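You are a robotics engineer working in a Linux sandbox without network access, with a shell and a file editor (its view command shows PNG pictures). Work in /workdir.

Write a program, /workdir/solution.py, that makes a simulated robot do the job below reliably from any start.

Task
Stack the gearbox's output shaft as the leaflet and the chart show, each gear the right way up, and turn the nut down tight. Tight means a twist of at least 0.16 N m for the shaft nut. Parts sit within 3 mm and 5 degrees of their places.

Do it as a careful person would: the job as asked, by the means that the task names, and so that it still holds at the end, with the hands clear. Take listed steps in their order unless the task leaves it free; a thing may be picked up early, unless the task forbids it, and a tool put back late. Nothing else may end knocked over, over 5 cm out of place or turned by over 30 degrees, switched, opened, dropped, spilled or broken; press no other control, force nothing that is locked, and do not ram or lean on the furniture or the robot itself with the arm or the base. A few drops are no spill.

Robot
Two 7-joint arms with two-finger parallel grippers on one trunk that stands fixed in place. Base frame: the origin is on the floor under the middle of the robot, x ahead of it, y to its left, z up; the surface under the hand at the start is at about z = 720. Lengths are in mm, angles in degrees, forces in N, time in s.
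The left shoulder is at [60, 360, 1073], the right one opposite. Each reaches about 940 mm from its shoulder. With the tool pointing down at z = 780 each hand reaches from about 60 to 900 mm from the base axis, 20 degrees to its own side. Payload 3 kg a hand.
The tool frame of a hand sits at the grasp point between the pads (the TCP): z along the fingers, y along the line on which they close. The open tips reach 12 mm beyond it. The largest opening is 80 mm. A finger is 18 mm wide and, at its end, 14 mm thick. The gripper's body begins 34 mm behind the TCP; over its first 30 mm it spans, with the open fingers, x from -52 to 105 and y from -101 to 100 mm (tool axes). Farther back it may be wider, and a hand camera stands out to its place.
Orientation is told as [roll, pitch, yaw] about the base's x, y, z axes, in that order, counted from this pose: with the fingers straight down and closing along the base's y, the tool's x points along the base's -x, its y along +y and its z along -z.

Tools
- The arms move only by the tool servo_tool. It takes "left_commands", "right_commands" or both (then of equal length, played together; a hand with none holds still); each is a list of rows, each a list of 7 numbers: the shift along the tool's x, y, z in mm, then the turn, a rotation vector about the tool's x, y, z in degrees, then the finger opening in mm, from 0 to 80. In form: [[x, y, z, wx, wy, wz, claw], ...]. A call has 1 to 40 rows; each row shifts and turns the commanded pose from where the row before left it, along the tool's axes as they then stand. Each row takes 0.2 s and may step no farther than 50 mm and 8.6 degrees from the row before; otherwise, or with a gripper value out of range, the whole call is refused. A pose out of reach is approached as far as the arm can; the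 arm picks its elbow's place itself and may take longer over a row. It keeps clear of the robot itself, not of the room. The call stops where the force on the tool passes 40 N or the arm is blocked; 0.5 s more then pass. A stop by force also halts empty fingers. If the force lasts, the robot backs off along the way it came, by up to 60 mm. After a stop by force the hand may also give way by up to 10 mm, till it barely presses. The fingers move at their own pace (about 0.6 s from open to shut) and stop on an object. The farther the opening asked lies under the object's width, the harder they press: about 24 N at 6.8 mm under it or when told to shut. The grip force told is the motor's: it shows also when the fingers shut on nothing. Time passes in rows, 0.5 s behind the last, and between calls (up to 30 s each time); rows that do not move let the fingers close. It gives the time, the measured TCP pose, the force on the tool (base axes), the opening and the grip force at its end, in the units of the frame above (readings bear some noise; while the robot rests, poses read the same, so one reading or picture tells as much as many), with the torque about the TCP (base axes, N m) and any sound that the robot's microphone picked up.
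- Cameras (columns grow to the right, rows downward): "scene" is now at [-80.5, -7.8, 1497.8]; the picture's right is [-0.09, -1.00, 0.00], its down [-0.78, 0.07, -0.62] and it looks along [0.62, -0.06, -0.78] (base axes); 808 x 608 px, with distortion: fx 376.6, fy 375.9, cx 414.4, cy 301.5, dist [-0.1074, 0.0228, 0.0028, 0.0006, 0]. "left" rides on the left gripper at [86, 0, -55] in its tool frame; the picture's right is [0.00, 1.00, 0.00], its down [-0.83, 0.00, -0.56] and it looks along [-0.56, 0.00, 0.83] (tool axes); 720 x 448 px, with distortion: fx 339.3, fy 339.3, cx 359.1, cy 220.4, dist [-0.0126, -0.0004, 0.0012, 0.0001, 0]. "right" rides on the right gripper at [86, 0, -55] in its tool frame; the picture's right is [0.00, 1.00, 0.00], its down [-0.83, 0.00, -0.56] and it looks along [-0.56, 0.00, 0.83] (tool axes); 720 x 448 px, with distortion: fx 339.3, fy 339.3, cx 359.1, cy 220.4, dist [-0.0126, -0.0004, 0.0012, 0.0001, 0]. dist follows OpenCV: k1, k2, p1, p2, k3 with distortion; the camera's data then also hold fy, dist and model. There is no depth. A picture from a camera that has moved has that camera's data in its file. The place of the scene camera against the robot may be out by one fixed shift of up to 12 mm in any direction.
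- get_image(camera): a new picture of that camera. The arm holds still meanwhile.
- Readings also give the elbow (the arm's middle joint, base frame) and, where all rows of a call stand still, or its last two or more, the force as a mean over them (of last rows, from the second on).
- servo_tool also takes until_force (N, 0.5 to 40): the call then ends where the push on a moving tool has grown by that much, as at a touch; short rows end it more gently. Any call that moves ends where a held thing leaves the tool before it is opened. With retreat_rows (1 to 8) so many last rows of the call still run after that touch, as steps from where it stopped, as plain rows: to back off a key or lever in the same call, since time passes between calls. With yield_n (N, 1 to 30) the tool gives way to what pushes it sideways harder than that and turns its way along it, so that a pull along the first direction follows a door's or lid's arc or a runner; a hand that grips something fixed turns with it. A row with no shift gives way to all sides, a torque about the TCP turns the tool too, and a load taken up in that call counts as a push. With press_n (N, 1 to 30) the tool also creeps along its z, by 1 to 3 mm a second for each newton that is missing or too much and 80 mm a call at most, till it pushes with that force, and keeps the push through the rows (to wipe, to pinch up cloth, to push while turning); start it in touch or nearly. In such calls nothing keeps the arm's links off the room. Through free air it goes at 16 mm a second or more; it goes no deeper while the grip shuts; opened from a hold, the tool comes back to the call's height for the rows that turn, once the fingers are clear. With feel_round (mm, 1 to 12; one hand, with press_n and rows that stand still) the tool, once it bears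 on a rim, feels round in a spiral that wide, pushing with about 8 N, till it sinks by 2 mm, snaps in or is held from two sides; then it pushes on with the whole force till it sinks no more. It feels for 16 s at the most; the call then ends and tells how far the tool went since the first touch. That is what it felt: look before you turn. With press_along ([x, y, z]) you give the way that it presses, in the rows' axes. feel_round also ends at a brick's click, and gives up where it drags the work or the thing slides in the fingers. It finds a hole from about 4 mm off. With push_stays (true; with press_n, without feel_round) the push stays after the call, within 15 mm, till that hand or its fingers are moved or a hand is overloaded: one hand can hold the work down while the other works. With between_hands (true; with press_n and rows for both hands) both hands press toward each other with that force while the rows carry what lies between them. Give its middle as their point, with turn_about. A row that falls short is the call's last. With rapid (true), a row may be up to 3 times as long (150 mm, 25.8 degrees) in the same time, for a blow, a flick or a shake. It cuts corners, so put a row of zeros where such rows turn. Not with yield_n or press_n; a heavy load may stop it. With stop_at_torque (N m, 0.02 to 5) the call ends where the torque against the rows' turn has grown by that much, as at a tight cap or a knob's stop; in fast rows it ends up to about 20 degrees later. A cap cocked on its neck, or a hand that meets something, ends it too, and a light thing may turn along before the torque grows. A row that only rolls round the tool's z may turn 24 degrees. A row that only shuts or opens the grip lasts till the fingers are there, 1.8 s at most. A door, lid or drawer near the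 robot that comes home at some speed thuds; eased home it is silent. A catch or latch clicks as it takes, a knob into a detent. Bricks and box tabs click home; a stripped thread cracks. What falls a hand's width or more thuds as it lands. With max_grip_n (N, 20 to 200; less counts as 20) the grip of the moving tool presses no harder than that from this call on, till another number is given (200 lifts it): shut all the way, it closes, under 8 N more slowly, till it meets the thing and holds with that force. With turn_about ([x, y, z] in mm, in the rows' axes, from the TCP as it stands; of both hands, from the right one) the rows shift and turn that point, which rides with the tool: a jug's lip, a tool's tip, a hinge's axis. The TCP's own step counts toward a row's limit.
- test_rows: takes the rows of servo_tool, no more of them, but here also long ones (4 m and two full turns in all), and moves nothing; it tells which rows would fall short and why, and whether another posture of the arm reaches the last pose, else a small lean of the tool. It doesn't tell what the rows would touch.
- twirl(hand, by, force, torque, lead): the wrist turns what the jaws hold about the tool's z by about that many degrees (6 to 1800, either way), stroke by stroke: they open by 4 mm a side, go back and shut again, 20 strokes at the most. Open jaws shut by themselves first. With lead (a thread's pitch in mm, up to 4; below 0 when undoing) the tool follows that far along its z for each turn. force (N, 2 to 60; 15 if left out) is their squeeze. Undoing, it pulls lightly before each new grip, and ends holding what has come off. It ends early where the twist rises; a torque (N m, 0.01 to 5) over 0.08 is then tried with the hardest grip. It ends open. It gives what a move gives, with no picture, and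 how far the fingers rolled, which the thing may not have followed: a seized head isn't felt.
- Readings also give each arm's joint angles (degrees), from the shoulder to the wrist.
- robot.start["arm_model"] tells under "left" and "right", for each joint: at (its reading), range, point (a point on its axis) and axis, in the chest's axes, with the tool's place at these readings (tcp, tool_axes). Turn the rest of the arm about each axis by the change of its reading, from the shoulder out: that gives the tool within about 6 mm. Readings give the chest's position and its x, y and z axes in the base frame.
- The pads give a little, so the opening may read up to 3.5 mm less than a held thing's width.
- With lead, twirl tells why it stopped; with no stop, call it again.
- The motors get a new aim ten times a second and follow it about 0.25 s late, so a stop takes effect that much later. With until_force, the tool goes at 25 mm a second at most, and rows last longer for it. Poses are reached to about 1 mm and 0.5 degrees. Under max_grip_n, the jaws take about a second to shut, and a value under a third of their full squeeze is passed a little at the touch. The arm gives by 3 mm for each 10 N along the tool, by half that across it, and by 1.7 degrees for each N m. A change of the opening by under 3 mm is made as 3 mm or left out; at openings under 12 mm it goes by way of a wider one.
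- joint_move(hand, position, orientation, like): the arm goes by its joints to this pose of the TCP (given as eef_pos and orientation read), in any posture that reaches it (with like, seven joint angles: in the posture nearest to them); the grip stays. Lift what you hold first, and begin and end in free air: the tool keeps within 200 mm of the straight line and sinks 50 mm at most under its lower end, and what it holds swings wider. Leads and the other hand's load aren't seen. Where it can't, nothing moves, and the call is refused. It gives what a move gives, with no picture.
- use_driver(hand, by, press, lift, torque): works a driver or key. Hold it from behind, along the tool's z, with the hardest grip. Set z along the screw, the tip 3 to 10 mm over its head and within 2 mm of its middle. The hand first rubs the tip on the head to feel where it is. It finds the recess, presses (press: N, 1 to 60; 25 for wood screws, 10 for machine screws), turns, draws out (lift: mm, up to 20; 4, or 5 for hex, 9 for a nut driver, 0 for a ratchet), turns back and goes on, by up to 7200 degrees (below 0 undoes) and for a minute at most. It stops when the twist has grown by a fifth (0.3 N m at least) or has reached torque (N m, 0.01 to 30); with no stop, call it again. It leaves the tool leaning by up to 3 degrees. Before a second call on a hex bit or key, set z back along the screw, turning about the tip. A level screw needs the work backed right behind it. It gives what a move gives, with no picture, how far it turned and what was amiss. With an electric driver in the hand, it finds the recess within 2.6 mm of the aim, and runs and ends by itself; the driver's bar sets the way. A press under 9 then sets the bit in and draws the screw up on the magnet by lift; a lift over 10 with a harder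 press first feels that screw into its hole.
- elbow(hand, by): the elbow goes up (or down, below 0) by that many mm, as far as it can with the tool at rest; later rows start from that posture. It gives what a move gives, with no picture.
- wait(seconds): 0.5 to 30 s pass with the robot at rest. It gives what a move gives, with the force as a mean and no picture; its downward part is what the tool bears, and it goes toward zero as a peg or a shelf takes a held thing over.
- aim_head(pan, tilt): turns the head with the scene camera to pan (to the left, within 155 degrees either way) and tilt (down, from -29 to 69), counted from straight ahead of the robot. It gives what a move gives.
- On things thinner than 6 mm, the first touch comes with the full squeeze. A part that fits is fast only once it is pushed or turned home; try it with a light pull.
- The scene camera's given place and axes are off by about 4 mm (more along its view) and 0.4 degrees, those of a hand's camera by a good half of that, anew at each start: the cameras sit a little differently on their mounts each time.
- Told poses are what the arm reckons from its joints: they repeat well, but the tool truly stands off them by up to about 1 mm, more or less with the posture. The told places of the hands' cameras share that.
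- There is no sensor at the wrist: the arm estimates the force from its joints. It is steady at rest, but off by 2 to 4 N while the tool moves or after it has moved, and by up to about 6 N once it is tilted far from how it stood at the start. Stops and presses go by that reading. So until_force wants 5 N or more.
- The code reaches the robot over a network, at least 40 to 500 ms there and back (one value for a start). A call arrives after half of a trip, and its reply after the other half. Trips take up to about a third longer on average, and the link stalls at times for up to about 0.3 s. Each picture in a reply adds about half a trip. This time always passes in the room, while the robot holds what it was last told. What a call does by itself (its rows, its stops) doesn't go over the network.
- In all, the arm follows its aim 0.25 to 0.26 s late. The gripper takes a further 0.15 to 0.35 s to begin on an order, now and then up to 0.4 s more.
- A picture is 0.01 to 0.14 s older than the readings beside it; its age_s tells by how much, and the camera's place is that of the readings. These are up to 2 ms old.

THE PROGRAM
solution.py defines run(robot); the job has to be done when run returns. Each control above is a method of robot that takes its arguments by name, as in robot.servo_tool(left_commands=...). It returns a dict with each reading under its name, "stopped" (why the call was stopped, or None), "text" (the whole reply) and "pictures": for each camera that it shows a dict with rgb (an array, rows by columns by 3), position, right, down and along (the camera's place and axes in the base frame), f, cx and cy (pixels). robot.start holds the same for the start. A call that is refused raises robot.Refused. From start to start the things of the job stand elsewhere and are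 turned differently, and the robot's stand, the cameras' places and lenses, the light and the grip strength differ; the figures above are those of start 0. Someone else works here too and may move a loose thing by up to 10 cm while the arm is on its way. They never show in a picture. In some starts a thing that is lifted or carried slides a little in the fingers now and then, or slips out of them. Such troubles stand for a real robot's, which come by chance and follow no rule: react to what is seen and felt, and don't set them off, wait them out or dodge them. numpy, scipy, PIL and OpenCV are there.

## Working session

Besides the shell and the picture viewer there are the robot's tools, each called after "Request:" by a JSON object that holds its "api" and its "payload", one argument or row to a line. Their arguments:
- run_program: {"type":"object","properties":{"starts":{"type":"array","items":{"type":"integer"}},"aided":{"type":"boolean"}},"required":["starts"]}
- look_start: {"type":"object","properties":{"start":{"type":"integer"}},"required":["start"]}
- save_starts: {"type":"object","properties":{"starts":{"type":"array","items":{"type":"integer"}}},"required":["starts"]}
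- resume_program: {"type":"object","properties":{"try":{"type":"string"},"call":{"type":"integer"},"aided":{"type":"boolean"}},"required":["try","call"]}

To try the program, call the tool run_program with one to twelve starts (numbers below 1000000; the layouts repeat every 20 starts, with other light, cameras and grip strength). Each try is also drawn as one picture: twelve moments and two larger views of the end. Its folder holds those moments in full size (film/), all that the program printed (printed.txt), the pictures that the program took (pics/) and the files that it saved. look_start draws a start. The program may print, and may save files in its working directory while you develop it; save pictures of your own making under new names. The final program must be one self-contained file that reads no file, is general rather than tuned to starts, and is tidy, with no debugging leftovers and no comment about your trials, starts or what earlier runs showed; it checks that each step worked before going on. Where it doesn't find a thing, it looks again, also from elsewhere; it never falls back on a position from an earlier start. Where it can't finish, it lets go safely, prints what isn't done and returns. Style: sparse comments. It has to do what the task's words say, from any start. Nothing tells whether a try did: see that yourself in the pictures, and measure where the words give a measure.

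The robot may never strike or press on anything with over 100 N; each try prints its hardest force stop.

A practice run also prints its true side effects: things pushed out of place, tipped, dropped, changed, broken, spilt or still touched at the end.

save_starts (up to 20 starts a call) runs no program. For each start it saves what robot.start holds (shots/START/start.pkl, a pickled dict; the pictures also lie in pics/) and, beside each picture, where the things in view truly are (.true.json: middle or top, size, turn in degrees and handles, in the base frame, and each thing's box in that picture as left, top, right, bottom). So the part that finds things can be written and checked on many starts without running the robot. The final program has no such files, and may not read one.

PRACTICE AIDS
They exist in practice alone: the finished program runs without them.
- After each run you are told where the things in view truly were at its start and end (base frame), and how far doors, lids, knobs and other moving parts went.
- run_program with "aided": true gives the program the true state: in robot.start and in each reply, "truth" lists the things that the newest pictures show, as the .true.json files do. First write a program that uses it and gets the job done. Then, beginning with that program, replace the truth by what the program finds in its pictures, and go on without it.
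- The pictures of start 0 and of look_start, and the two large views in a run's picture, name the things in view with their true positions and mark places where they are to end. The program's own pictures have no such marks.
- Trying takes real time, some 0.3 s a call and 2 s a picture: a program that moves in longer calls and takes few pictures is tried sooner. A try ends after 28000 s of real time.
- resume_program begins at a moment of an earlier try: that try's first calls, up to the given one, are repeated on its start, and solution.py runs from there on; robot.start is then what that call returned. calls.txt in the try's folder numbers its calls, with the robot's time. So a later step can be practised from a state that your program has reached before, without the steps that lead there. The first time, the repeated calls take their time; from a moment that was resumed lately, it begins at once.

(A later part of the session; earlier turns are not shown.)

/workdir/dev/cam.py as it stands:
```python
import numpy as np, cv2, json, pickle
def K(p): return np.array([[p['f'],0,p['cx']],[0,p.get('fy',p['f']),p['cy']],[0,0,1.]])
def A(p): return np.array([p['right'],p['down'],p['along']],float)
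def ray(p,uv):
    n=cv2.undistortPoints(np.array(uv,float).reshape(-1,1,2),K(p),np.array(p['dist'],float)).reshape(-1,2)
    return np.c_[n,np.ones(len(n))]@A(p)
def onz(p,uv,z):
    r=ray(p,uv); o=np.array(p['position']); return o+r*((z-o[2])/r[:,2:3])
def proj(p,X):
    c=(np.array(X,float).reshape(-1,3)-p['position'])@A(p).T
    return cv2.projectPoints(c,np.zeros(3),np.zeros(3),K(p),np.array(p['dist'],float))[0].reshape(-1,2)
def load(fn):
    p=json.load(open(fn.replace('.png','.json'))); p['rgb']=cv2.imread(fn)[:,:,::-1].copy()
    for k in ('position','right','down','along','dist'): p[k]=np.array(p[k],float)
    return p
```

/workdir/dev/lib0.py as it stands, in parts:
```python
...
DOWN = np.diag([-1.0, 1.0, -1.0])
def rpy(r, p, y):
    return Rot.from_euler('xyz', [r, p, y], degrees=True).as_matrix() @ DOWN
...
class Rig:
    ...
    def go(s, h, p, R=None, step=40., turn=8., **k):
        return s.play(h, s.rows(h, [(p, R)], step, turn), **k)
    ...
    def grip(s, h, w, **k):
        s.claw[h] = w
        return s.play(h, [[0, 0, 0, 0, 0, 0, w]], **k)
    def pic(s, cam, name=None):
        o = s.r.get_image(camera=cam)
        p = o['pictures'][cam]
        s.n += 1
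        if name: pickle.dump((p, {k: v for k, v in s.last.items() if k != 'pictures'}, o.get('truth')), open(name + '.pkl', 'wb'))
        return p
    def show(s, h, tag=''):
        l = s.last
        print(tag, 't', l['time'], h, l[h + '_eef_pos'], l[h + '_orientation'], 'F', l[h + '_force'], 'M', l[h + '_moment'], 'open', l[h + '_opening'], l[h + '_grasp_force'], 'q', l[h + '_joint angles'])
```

View /workdir/v/a.png

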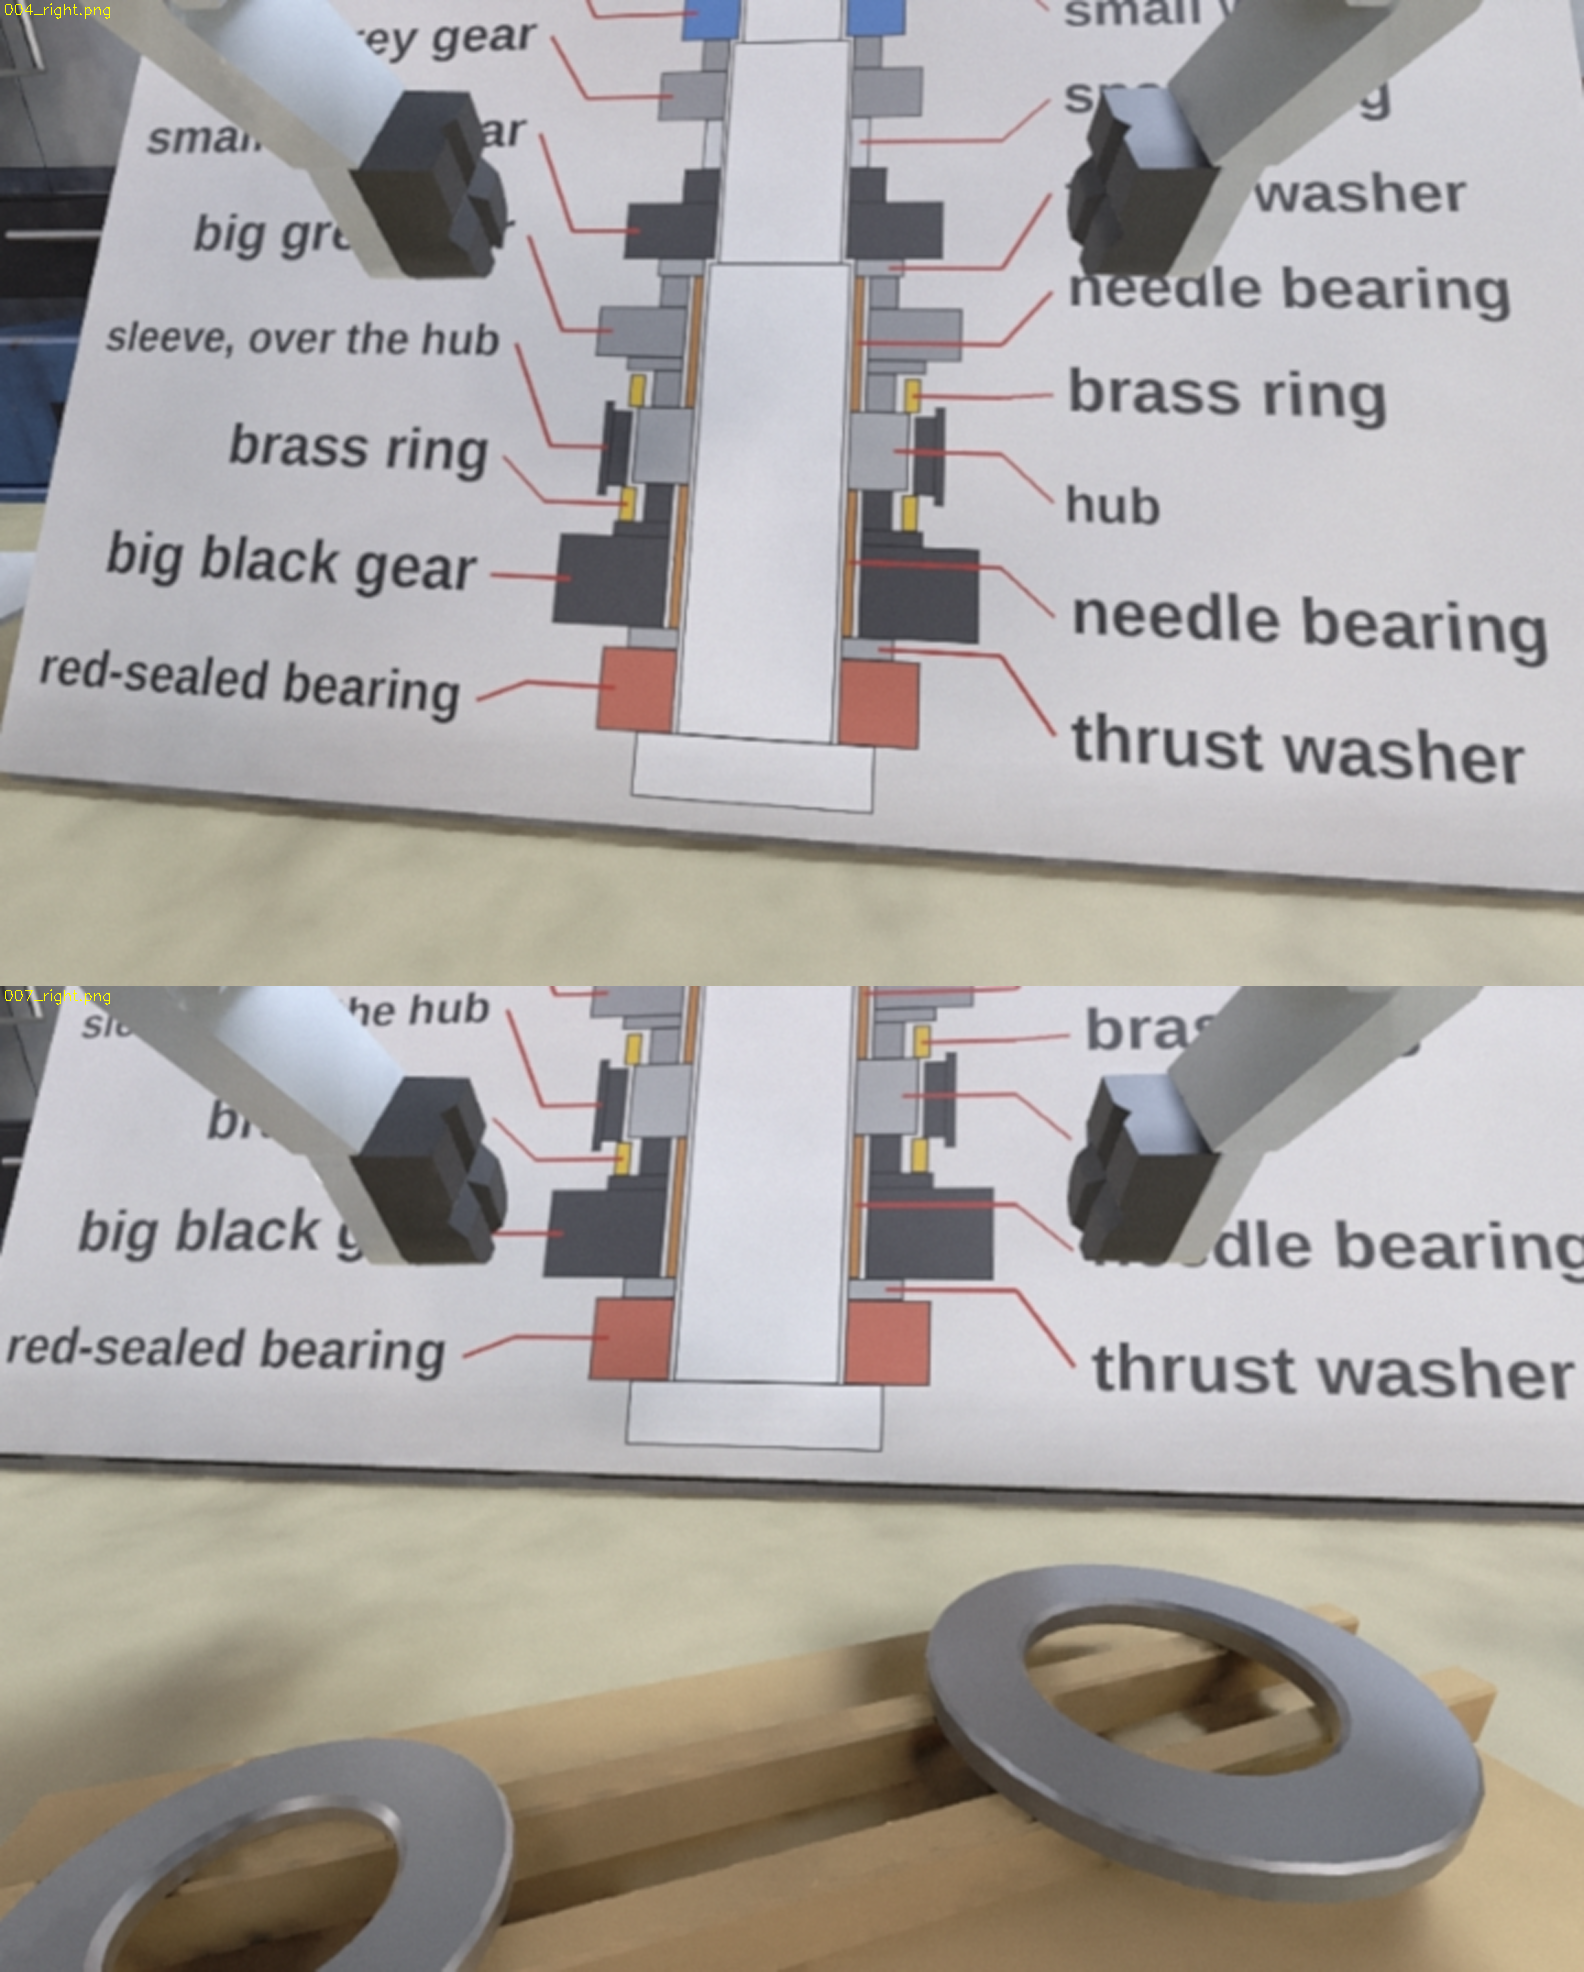

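View /workdir/v/b.png

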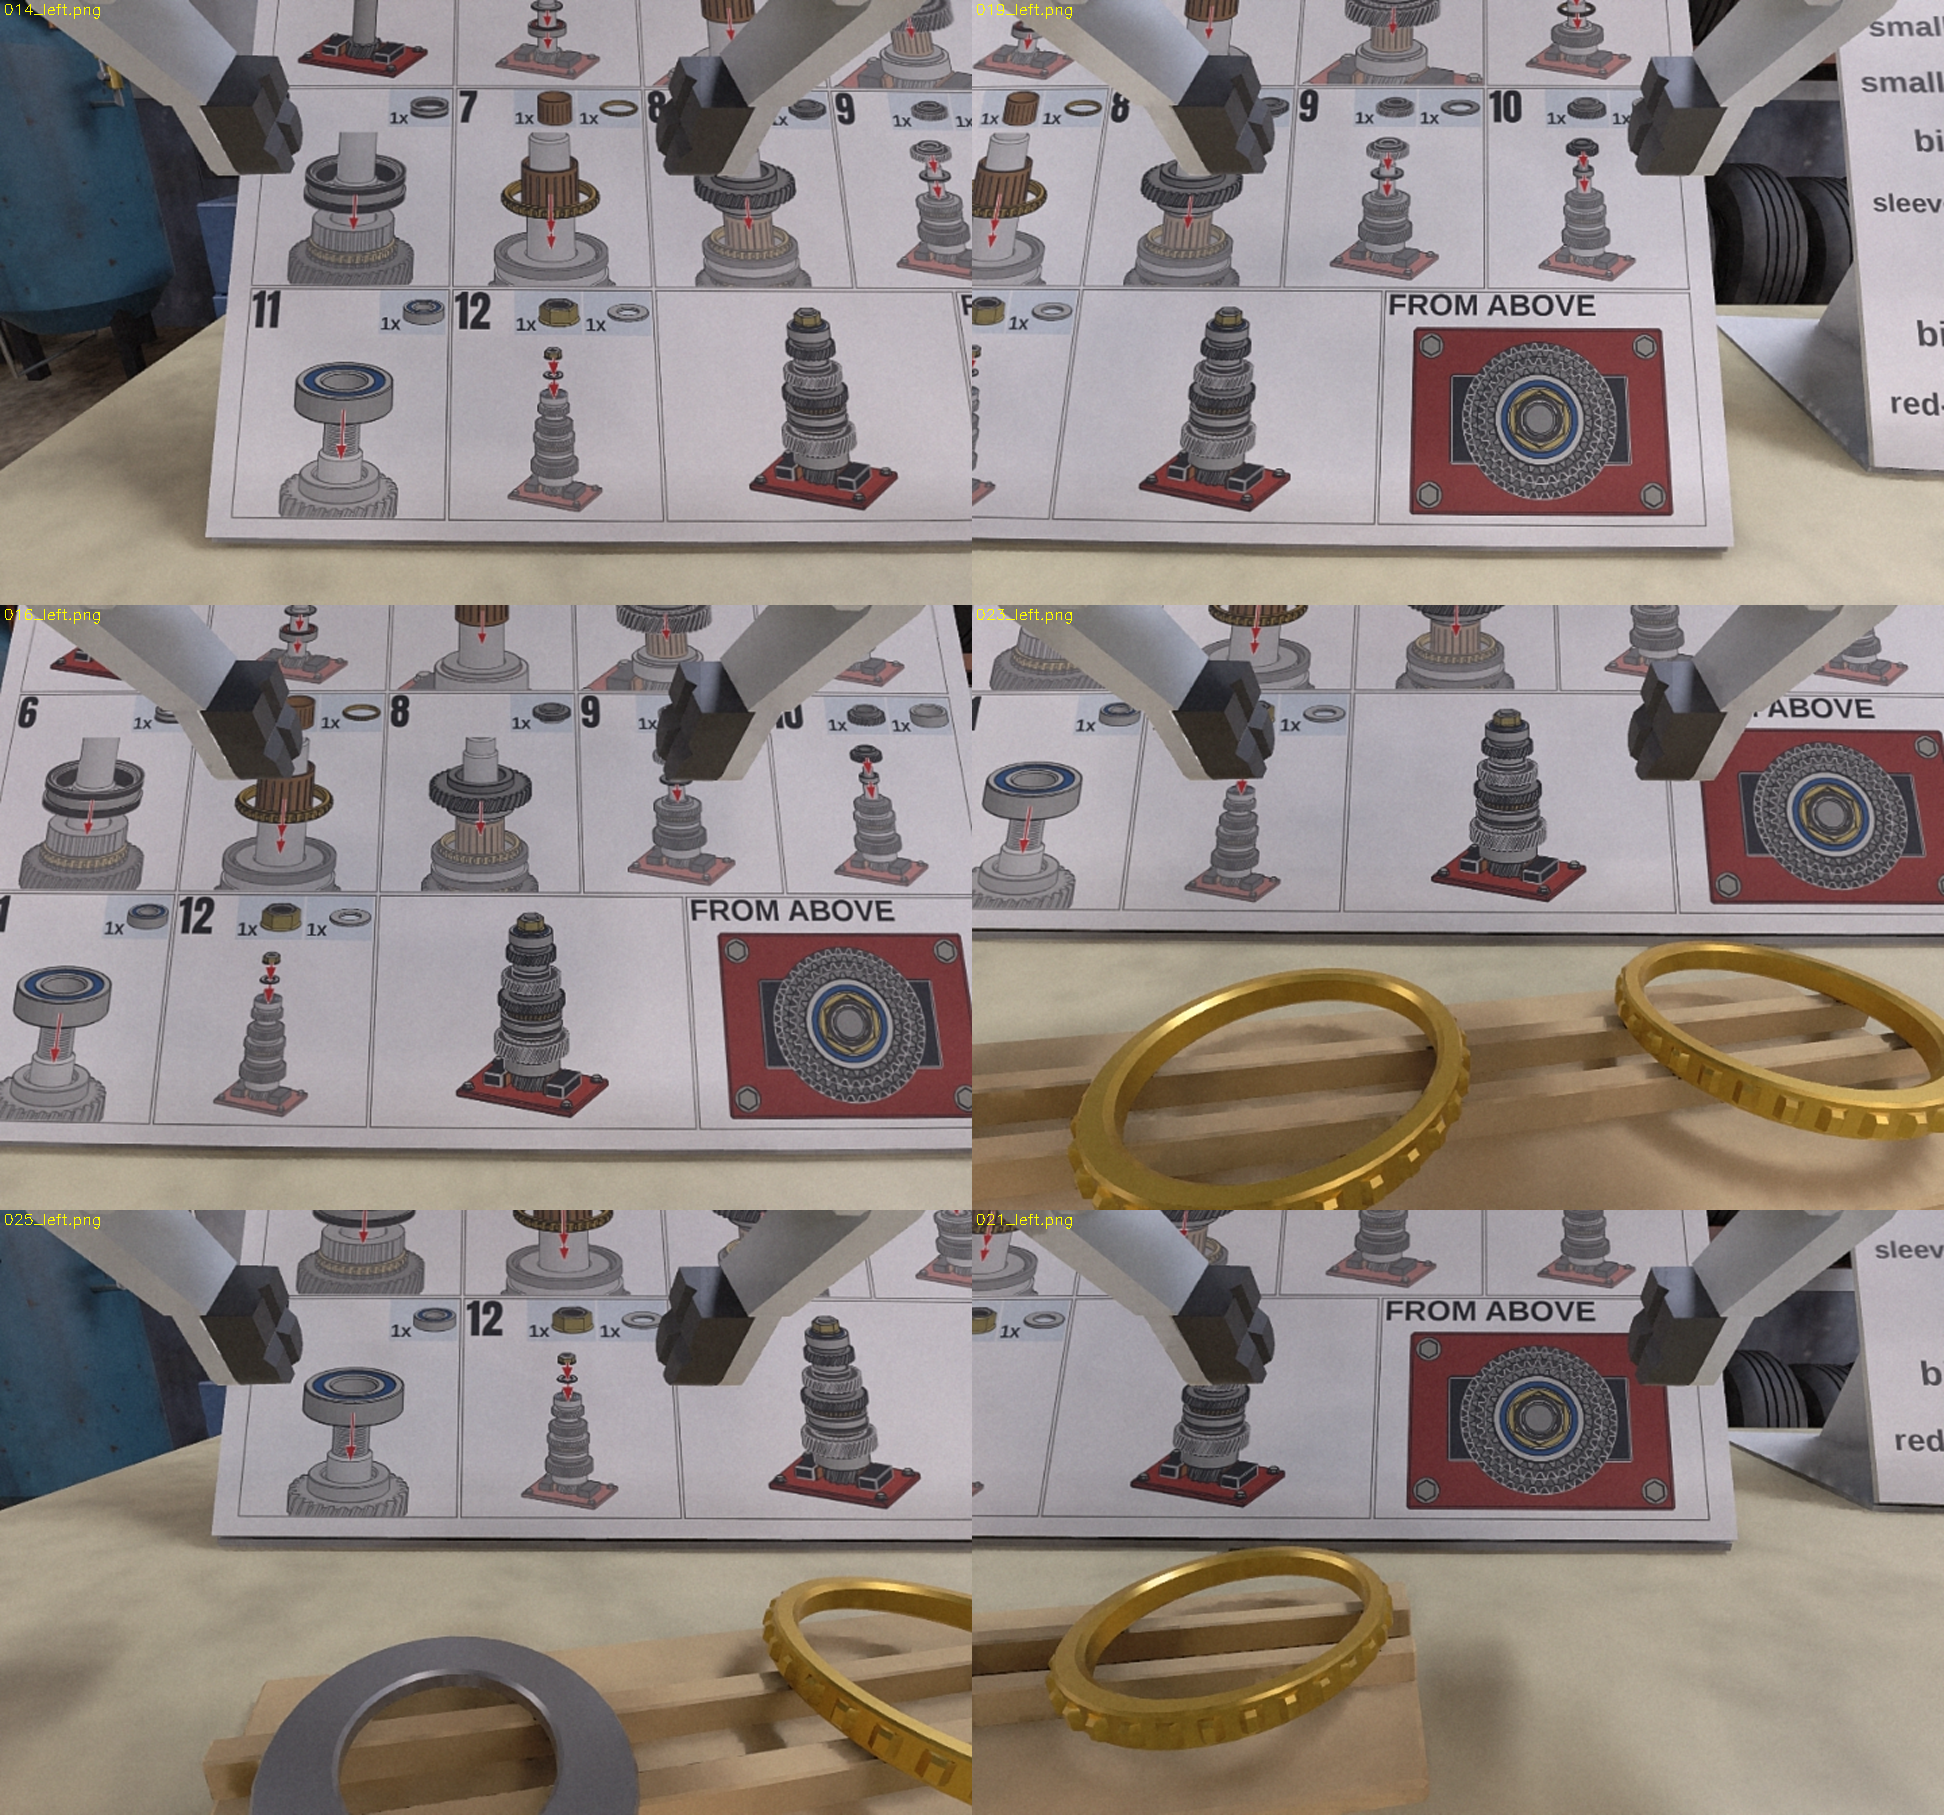

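View /workdir/v/c.png

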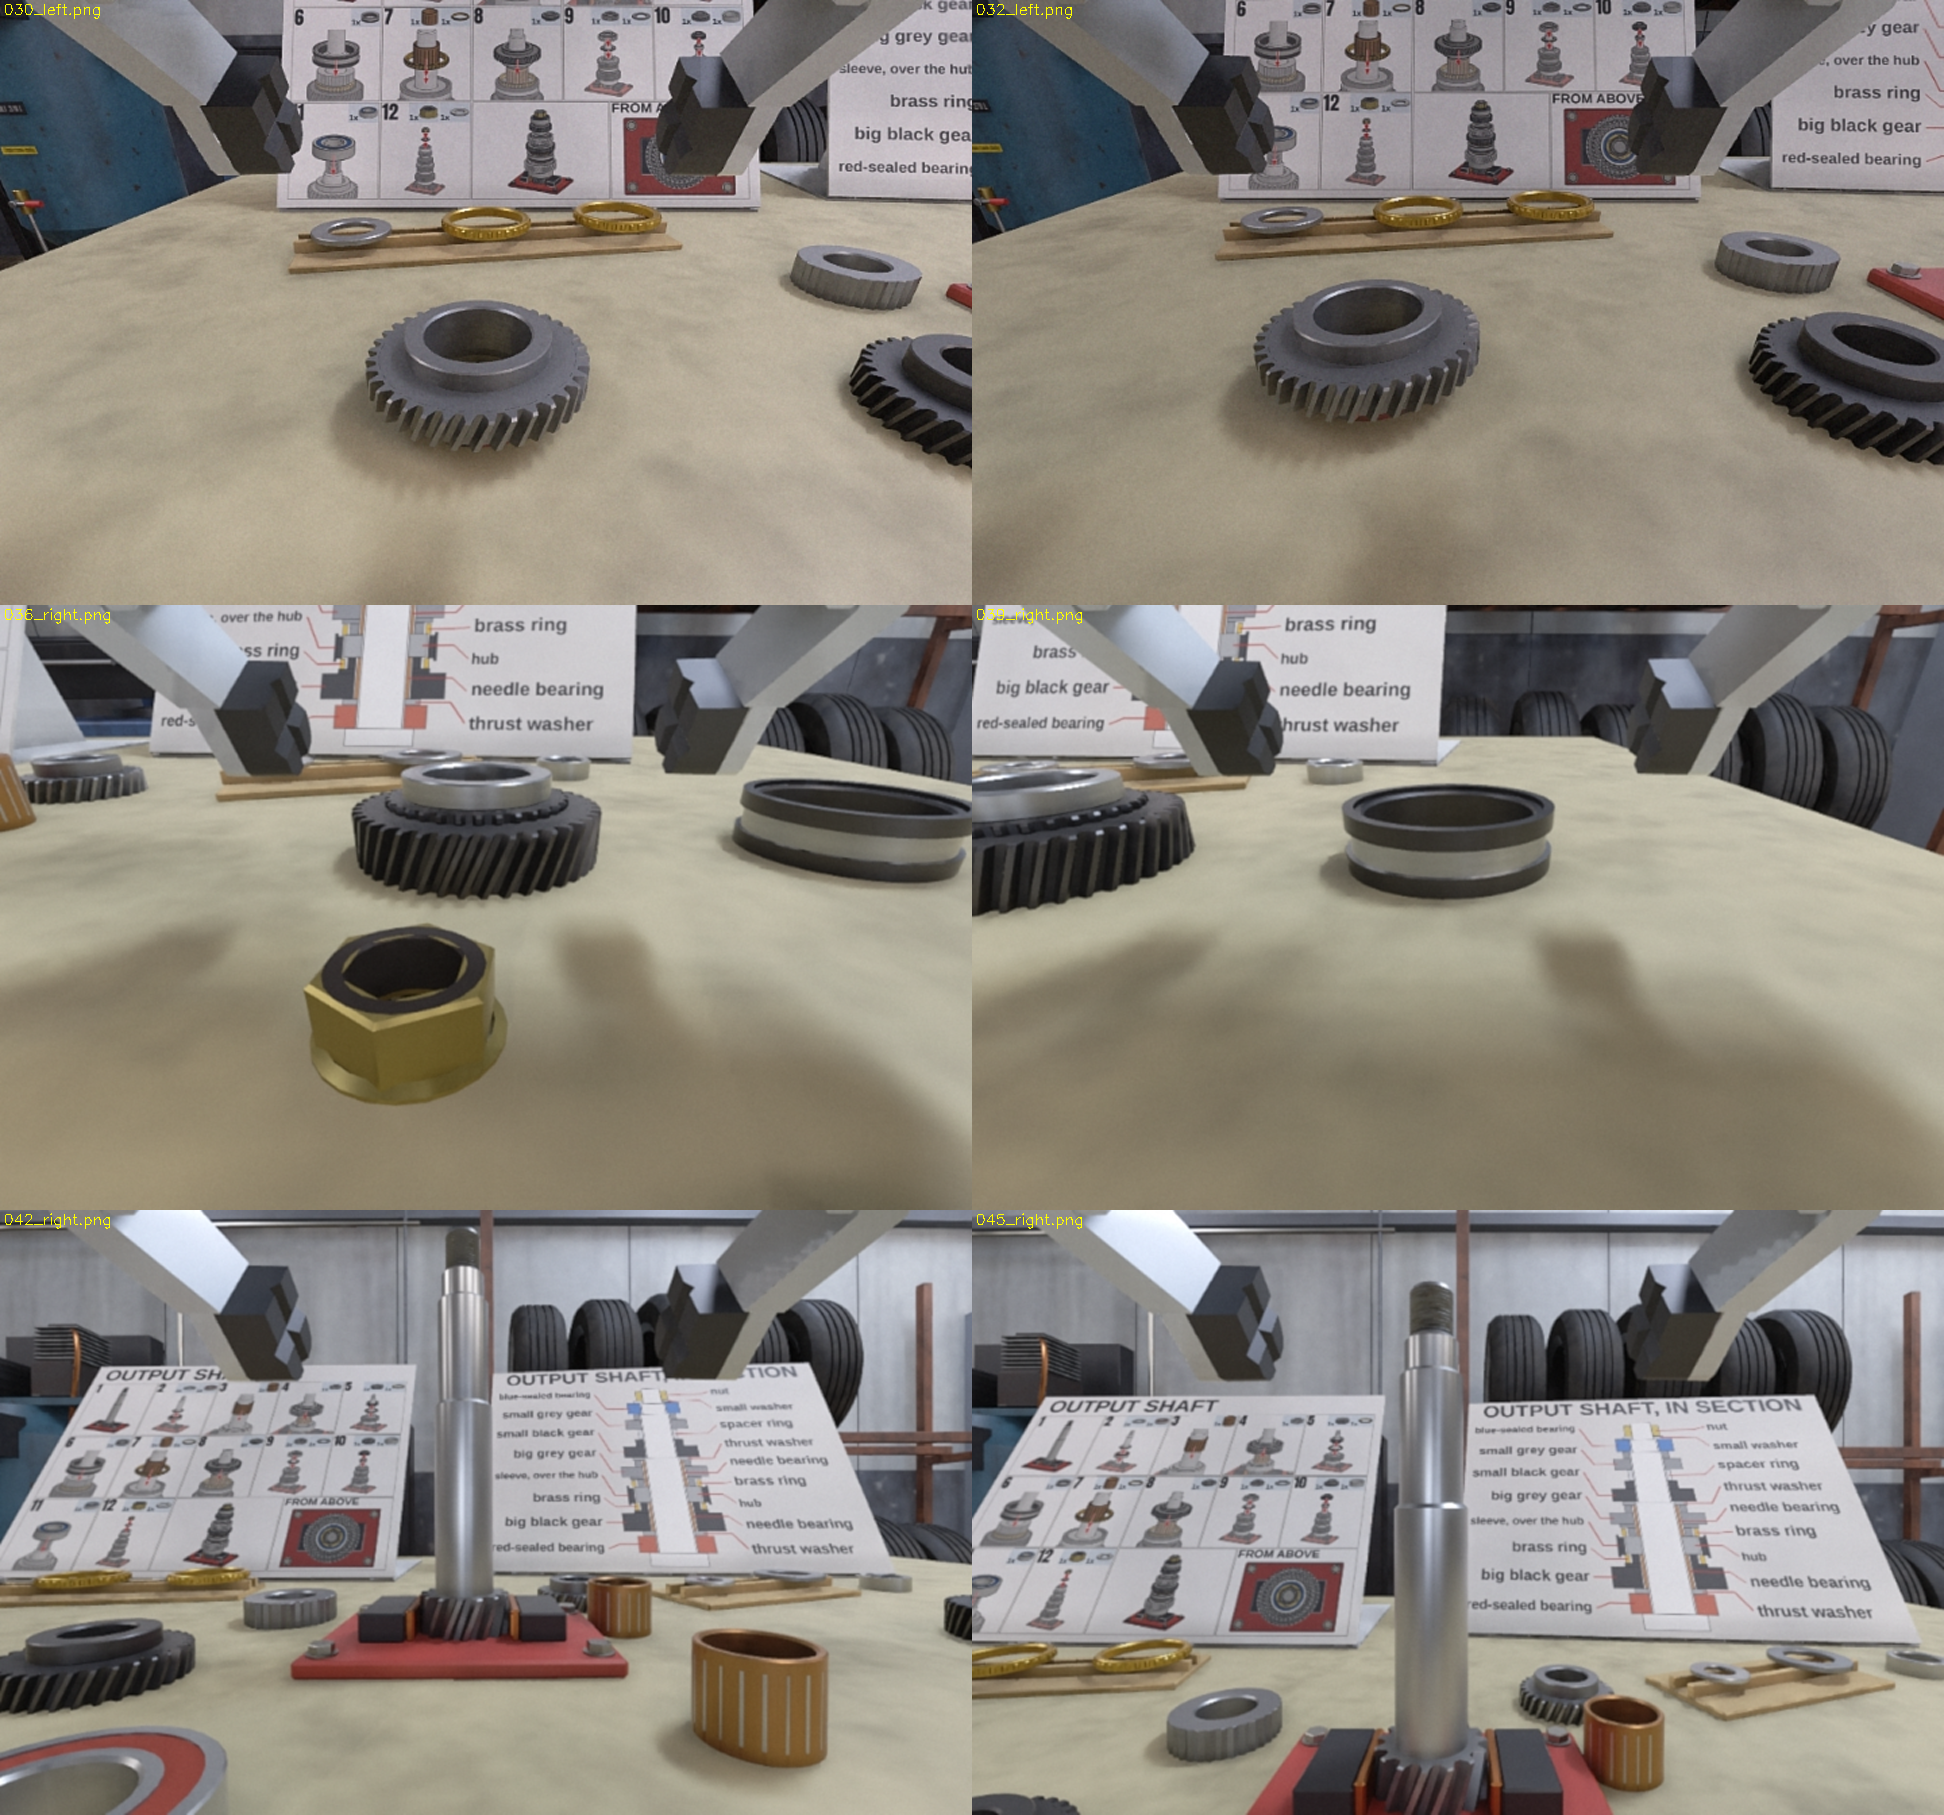

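```bash
cd /workdir; cat runs/002_start0/pics/032_left.json; echo; cd dev; python3 -c "
from cam import *
a=load('../runs/002_start0/pics/042_right.png'); b=load('../runs/002_start0/pics/045_right.png')
print(a['position'],b['position'])
# rectify on the vertical plane x = X0
for nm,p in (('a',a),('b',b)):
    X0=544
    ys=np.arange(60,-45,-0.2); zs=np.arange(980,715,-0.2)
    Y,Z=np.meshgrid(ys,zs); uv=proj(p,np.c_[np.full(Y.size,X0),Y.ravel(),Z.ravel()]).reshape(*Y.shape,2).astype(np.float32)
    im=cv2.remap(p['rgb'][:,:,::-1].copy(),uv[...,0],uv[...,1],cv2.INTER_CUBIC)
    for z in range(720,980,10):
        r=int((980-z)*5); cv2.line(im,(0,r),(25,r),(0,255,255)); cv2.putText(im,str(z),(27,r+4),0,0.45,(0,255,255))
    globals()['i'+nm]=im
cv2.imwrite('../v/a.png',np.hstack([ia,ib]))
"
```

```text
{"position": [365.9, 290.6, 819.4], "right": [-0.0032, 1.0, 0.0034], "down": [0.4455, -0.0016, 0.8952], "along": [0.8952, 0.0043, -0.4455], "f": 339.3, "cx": 359.1, "cy": 220.4, "fy": 339.3, "dist": [-0.0126, -0.0004, 0.0012, 0.0001, 0], "model": "radial", "age_s": 0.054}
[306.4  -8.8 790.4] [356.7  -9.  842. ]
```

View /workdir/v/a.png

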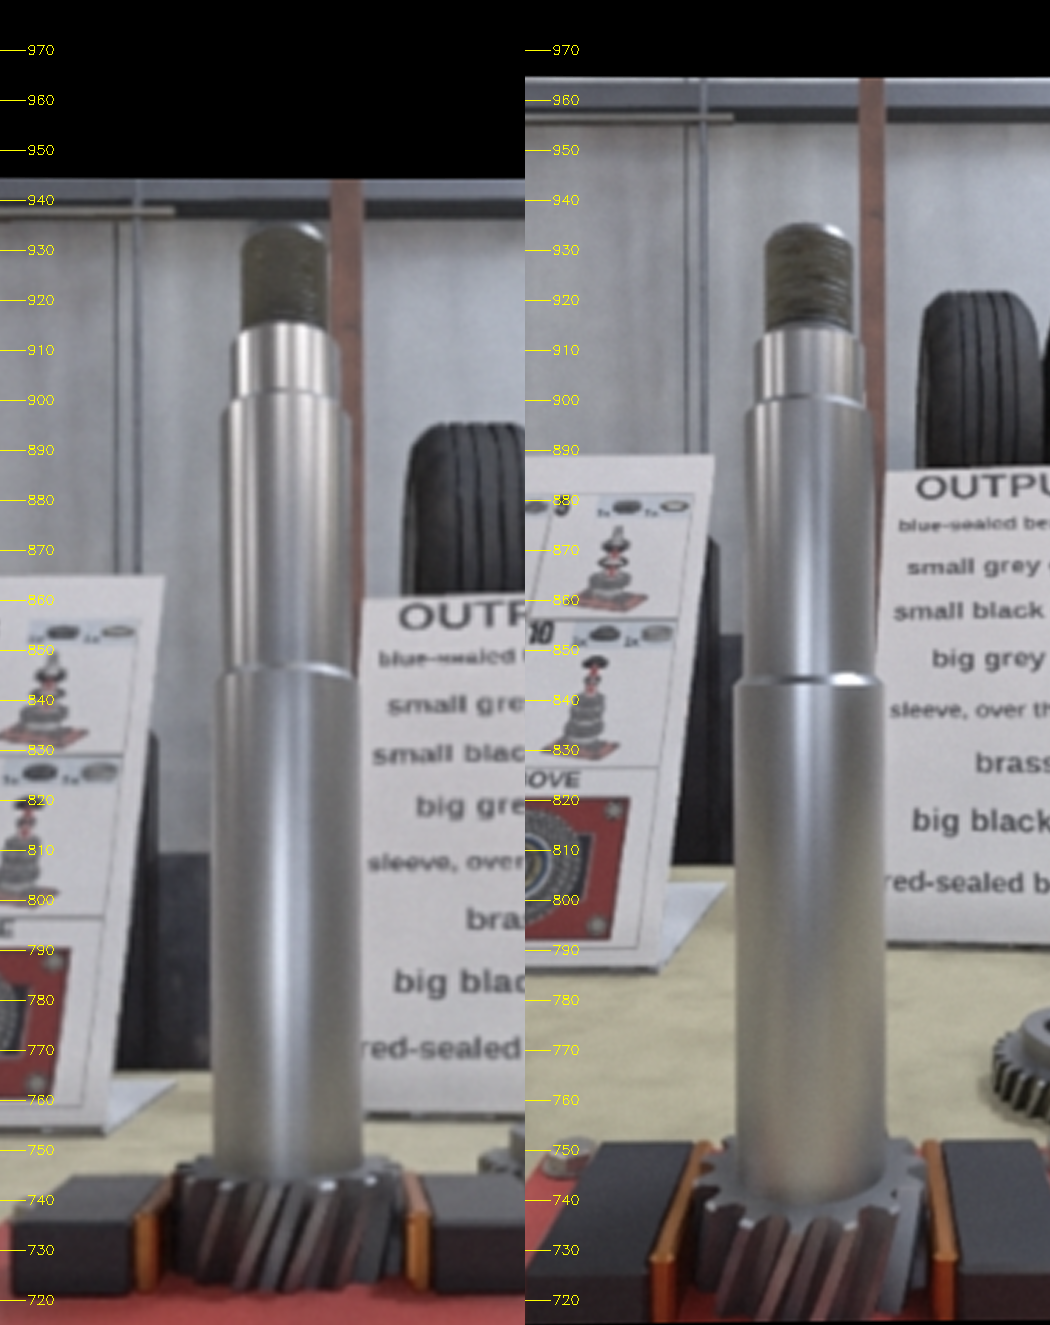

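```bash
cd /workdir/dev; python3 -c "
from cam import *
from scipy.optimize import least_squares
a=load('../runs/002_start0/pics/004_right.png'); b=load('../runs/002_start0/pics/007_right.png')
un=lambda u,v:(719-((u+.5)/2.2-.5),447-((v+.5)/2.2-.5))
pa=[(632,795),(872,813),(553,622),(978,643),(597,728),(918,748),(1054,735),(478,699),(1054,502),(492,575)]
pb=[(626,1443),(881,1451),(544,1276),(993,1280),(590,1379),(929,1385),(1073,1366),(464,1356)]
X=[]
for u,v in zip(pa,pb):
    r1=ray(a,[un(*u)])[0]; r2=ray(b,[un(v[0],v[1]-986)])[0]
    t=np.linalg.lstsq(np.c_[r1,-r2],b['position']-a['position'],rcond=None)[0]; X.append(a['position']+t[0]*r1)
X=np.array(X); print(X)
E=onz(a,[un(0,773),un(1583,893)],722); print(E)
P=np.vstack([X,E]); c=P.mean(0); n=np.linalg.svd(P-c)[2][2]
ex=E[1]-E[0]; ex/=np.linalg.norm(ex); ey=np.cross(n,ex); ey*=np.sign(ey[2]); print(n,ex,ey)
o=(X[4]+X[5])/2; s=np.linalg.norm(X[5]-X[4])/62; print(s)
xs=np.arange(-50,50,0.1); zs=np.arange(160,-5,-0.1)
Y,Z=np.meshgrid(xs,zs); uv=proj(a,o+s*(Y.reshape(-1,1)*ex+Z.reshape(-1,1)*ey)).reshape(*Y.shape,2).astype(np.float32)
im=cv2.remap(a['rgb'][:,:,::-1].copy(),uv[...,0],uv[...,1],cv2.INTER_CUBIC)
for z in range(0,160,10):
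    r=int((160-z)*10); cv2.line(im,(0,r),(25,r),(0,0,255)); cv2.putText(im,str(z),(27,r+4),0,0.45,(0,0,255))
cv2.imwrite('../v/a.png',im)
"
```

```text
[[ 790.28779    -185.49577502  731.97853685]
 [ 784.15003243 -244.42767784  731.9145332 ]
 [ 813.24536486 -163.31243184  767.7590346 ]
 [ 802.74727024 -271.14367652  767.62703124]
 [ 799.36123483 -175.90212168  745.14942373]
 [ 791.007257   -255.78030043  745.49634466]
 [ 789.76742198 -287.87939598  750.09730008]
 [ 805.37349109 -144.05718358  749.57542994]]
[[ 808.41516126   -4.12132605  722.        ]
 [ 767.3937964  -406.0453034   722.        ]]
[ 0.89214455 -0.09210032 -0.44226196] [-0.10153503 -0.99483196  0.        ] [ 0.43997633 -0.04490508  0.89688532]
1.2953965500019742
```

View /workdir/v/a.png

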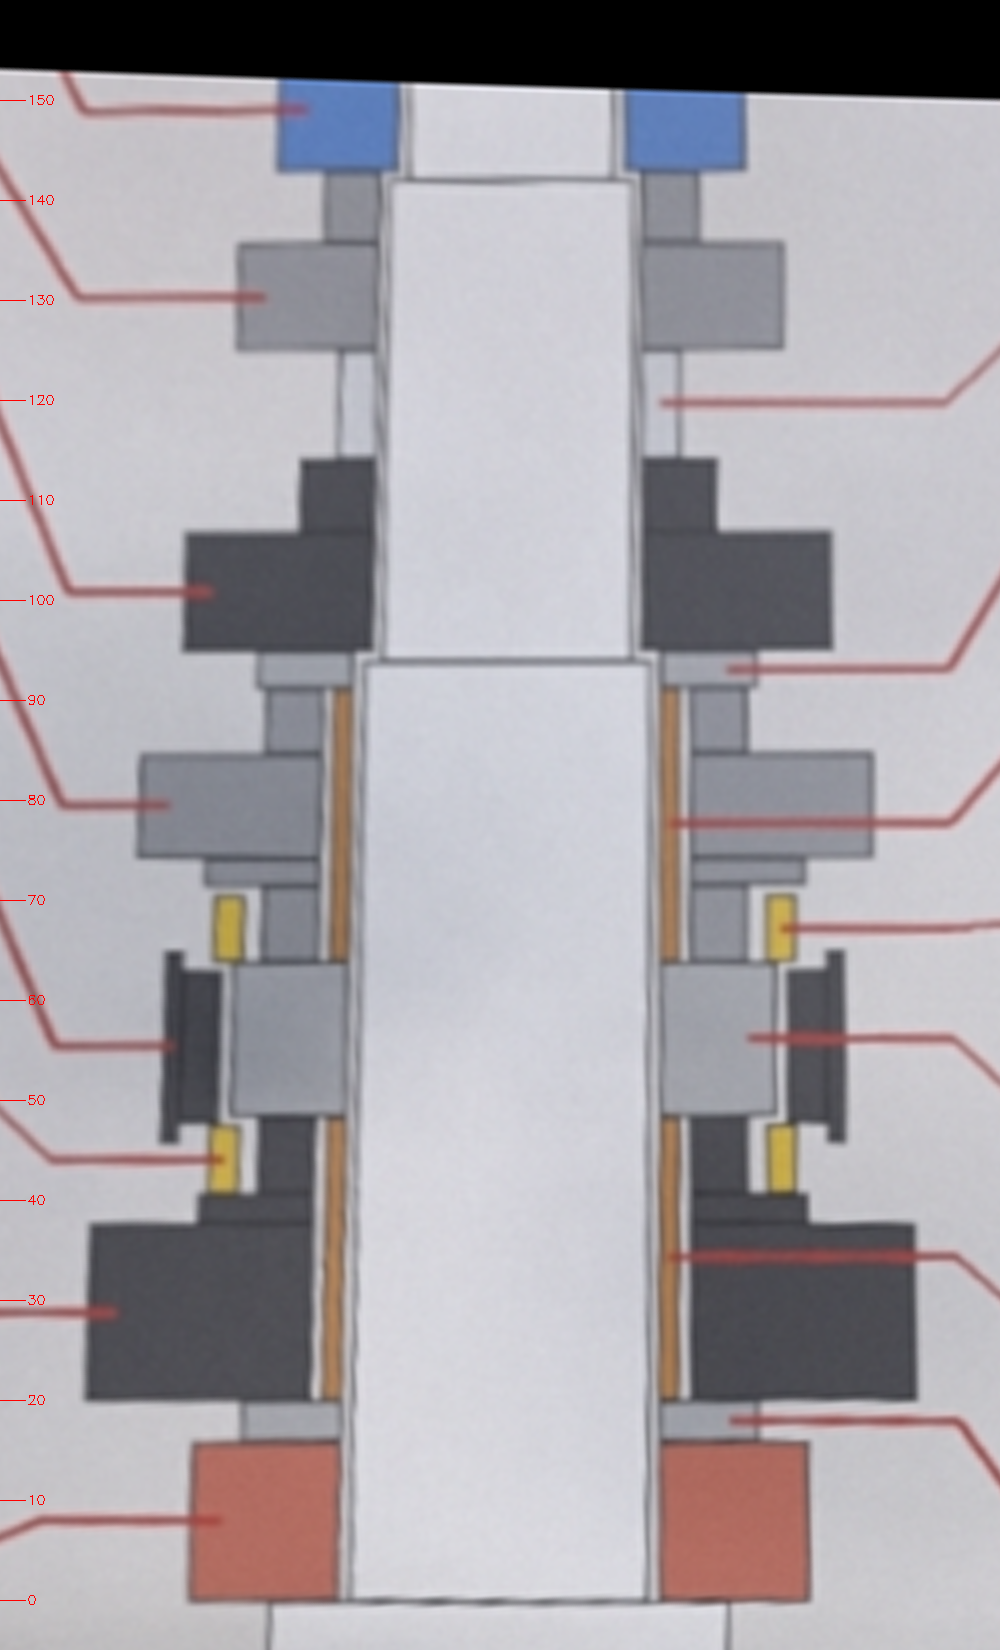

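```bash
cd /workdir; cat > dev/e2.py <<'EOF'
def run(robot):
    g = Rig(robot)
    T = robot.start['truth']; print(T)
    S = np.array([544, 4.])
    g.go('left', [500, 400, 1100], DOWN)
    for h, sg in (('right', -1), ('left', 1)):
        g.go(h, [*S, 1050], DOWN)
        for i, (yaw, dx, dy, z) in enumerate([(0, 0, 0, 1000), (0, 0, 0, 955), (0, 60, 0, 960), (0, 20, 60, 980), (0, 20, -60, 980), (45, 0, 0, 960), (90, 0, 0, 960), (90, 50, 0, 980), (-45, 0, 0, 960), (-90, 0, 0, 960), (-90, 50, 0, 980), (0, 0, 0, 955)]):
            R = rpy(0, 0, yaw)
            g.go(h, np.r_[S, z] + R @ [dx, dy, 0], R); g.show(h, f'cal{i}')
            g.last = robot.wait(seconds=0.5); g.show(h, '   w')
            g.pic(h, f'cal_{h}_{i}')
        g.go(h, [*S, 1000], DOWN)
        g.go(h, [400, sg * 200, 1000], DOWN)
        g.go(h, [380, sg * 200, 770], DOWN)
        for w in (60, 40, 20, 0, 80):
            g.grip(h, w); g.show(h, 'grip'); g.pic(h, f'fing_{h}_{w}')
        g.go(h, [400, sg * 200, 1000], DOWN)
        g.go(h, [500, sg * 400, 1100], DOWN)
    g.go('left', [600, 130, 1000], rpy(0, 0, 0))
    g.go('right', [560, -130, 1100], rpy(0, -50, 90)); g.show('right'); g.pic('right', 'hand_side')
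    g.go('left', [560, 80, 1040], rpy(0, 0, -90)); g.pic('right', 'hand_front')
    g.go('left', [560, 60, 1060], rpy(0, 0, 0)); g.pic('right', 'hand_side2')
EOF
cat dev/lib0.py dev/e2.py > solution.py
```

```text
(no output)
```

Request:
{"api": "run_program", "payload": {
  "starts": [0],
  "aided": true
}}

```text
start 0: the program ran to its end; ended at 140 s after 112 calls; force stops 0; side effects: none; picture: runs/003_start0/film.png
truly, at the start (base frame, mm): large ball bearing middle [391.0, 72.0, 728.0], turned -147.0 degrees; thrust washer middle [691.0, -267.0, 735.0], turned -72.0 degrees; needle bearing middle [446.0, -93.0, 734.0], turned 102.0 degrees; first gear middle [536.0, -305.0, 734.0], turned -171.0 degrees; brass synchro ring middle [697.0, 224.0, 737.0], turned -80.0 degrees; synchro hub middle [605.0, 115.0, 728.0], turned 155.0 degrees; shift sleeve middle [542.0, -439.0, 730.0], turned 165.0 degrees; brass synchro ring middle [681.0, 317.0, 737.0], turned -80.0 degrees; needle bearing middle [572.0, -88.0, 734.0], turned -71.0 degrees; second gear middle [507.0, 319.0, 734.0], turned -106.0 degrees; thrust washer middle [666.0, 406.0, 735.0], turned -80.0 degrees; third gear middle [496.0, 150.0, 731.0], turned -14.0 degrees; spacer ring middle [702.0, -361.0, 726.0], turned 92.0 degrees; fourth gear middle [645.0, -78.0, 730.0], turned -106.0 degrees; small ball bearing middle [373.0, -357.0, 727.0], turned 100.0 degrees; nut washer middle [664.0, -186.0, 734.0], turned -72.0 degrees
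truly, at the end (base frame, mm): large ball bearing middle [391.0, 72.0, 728.0], turned -147.0 degrees; thrust washer middle [691.0, -267.0, 735.0], turned -72.0 degrees; needle bearing middle [446.0, -93.0, 734.0], turned 102.0 degrees; first gear middle [536.0, -305.0, 734.0], turned -171.0 degrees; brass synchro ring middle [697.0, 224.0, 737.0], turned -80.0 degrees; synchro hub middle [605.0, 115.0, 728.0], turned 155.0 degrees; shift sleeve middle [542.0, -439.0, 730.0], turned 165.0 degrees; brass synchro ring middle [681.0, 317.0, 737.0], turned -80.0 degrees; needle bearing middle [572.0, -88.0, 734.0], turned -71.0 degrees; second gear middle [507.0, 319.0, 734.0], turned -106.0 degrees; thrust washer middle [666.0, 406.0, 735.0], turned -80.0 degrees; third gear middle [496.0, 150.0, 731.0], turned -14.0 degrees; spacer ring middle [702.0, -361.0, 726.0], turned 92.0 degrees; fourth gear middle [645.0, -78.0, 730.0], turned -106.0 degrees; small ball bearing middle [373.0, -357.0, 727.0], turned 100.0 degrees; nut washer middle [664.0, -186.0, 734.0], turned -72.0 degrees
7, -0.08, -0.18] open 80.1 0.1 q [74.0, 24.1, -37.8, 105.5, 17.5, 56.3, 118.8]
   w t 89.5 left [544.0, -45.9, 980.2] [-0.1, 0.1, 89.9] F [-1.1, 0.1, -1.1] M [-0.12, -0.15, -0.18] open 80.1 0.0 q [74.0, 24.0, -37.8, 105.6, 17.5, 56.1, 118.7]
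cal8 t 94.0 left [544.3, 3.5, 960.2] [0.1, 0.2, -44.9] F [-0.9, -0.4, -1.3] M [-0.04, -0.02, -0.09] open 80.1 0.1 q [54.9, 17.3, -19.6, 114.0, 7.3, 50.1, -13.5]
   w t 95.2 left [544.3, 3.4, 959.9] [0.1, 0.2, -44.7] F [-0.9, -0.4, -1.3] M [-0.05, -0.02, -0.09] open 80.1 0.1 q [55.0, 17.3, -19.6, 114.0, 7.3, 50.1, -13.2]
cal9 t 97.6 left [543.4, 4.3, 959.3] [-0.2, 0.0, -90.1] F [0.2, 0.4, 0.0] M [-0.04, 0.12, -0.05] open 80.1 0.0 q [48.4, 16.6, -12.7, 114.3, 4.8, 49.7, -57.0]
   w t 98.8 left [543.4, 4.2, 959.2] [-0.2, 0.1, -90.2] F [0.4, 0.1, 0.0] M [-0.03, 0.15, -0.06] open 80.1 0.1 q [48.4, 16.6, -12.7, 114.3, 4.8, 49.7, -57.0]
cal10 t 100.3 left [544.4, 54.4, 979.5] [0.1, -0.2, -90.2] F [-1.7, -1.2, -1.5] M [0.16, -0.08, -0.21] open 80.1 0.0 q [45.9, 10.4, -14.0, 119.8, 3.4, 50.0, -60.4]
   w t 101.5 left [544.4, 54.5, 979.8] [0.0, -0.1, -90.2] F [-1.7, -1.1, -1.0] M [0.17, -0.08, -0.21] open 80.1 0.0 q [45.9, 10.4, -14.1, 119.7, 3.3, 50.1, -60.3]
cal11 t 104.9 left [543.7, 3.4, 955.4] [-0.1, -0.3, 0.4] F [-0.1, 0.6, -0.2] M [-0.12, 0.02, -0.03] open 80.1 0.0 q [58.0, 17.7, -22.7, 114.6, 8.8, 48.9, 30.9]
   w t 106.1 left [543.6, 3.4, 955.4] [-0.1, -0.3, 0.2] F [-0.2, 0.7, -0.3] M [-0.14, 0.02, -0.04] open 80.1 0.0 q [58.0, 17.7, -22.7, 114.7, 8.8, 48.9, 30.7]
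grip t 113.5 left [381.0, 199.6, 770.0] [-0.1, -0.1, 0.2] F [-1.2, 0.3, -0.2] M [-0.1, -0.13, 0.0] open 59.8 0.0 q [45.2, 16.7, -10.4, 159.0, 34.2, 5.4, 1.3]
grip t 115.9 left [381.3, 200.8, 769.0] [-0.1, -0.1, 0.2] F [-1.3, -0.2, -0.4] M [-0.03, -0.14, -0.01] open 39.9 0.0 q [44.6, 16.9, -10.0, 158.9, 34.5, 5.2, 0.9]
grip t 117.6 left [381.3, 200.6, 769.0] [-0.1, -0.1, 0.2] F [-1.4, -0.2, -0.5] M [-0.05, -0.14, -0.01] open 19.9 0.1 q [44.7, 16.9, -10.0, 158.9, 34.5, 5.2, 0.9]
grip t 119.2 left [381.3, 200.6, 769.0] [-0.1, -0.1, 0.2] F [-1.3, -0.2, -0.5] M [-0.04, -0.13, -0.02] open 0.0 19.3 q [44.7, 16.9, -10.0, 158.9, 34.5, 5.2, 0.9]
grip t 121.3 left [381.3, 200.6, 769.0] [-0.1, -0.1, 0.2] F [-1.5, -0.3, -0.4] M [-0.03, -0.15, -0.01] open 80.1 0.2 q [44.7, 16.9, -10.0, 158.9, 34.5, 5.2, 0.9]
 t 132.2 right [559.1, -130.5, 1100.7] [0.2, -50.0, 89.6] F [-1.0, -0.6, -0.2] M [-0.03, -0.25, -0.18] open 80.1 0.1 q [105.5, -60.3, -80.4, 131.0, -20.2, 40.7, -56.9]
```

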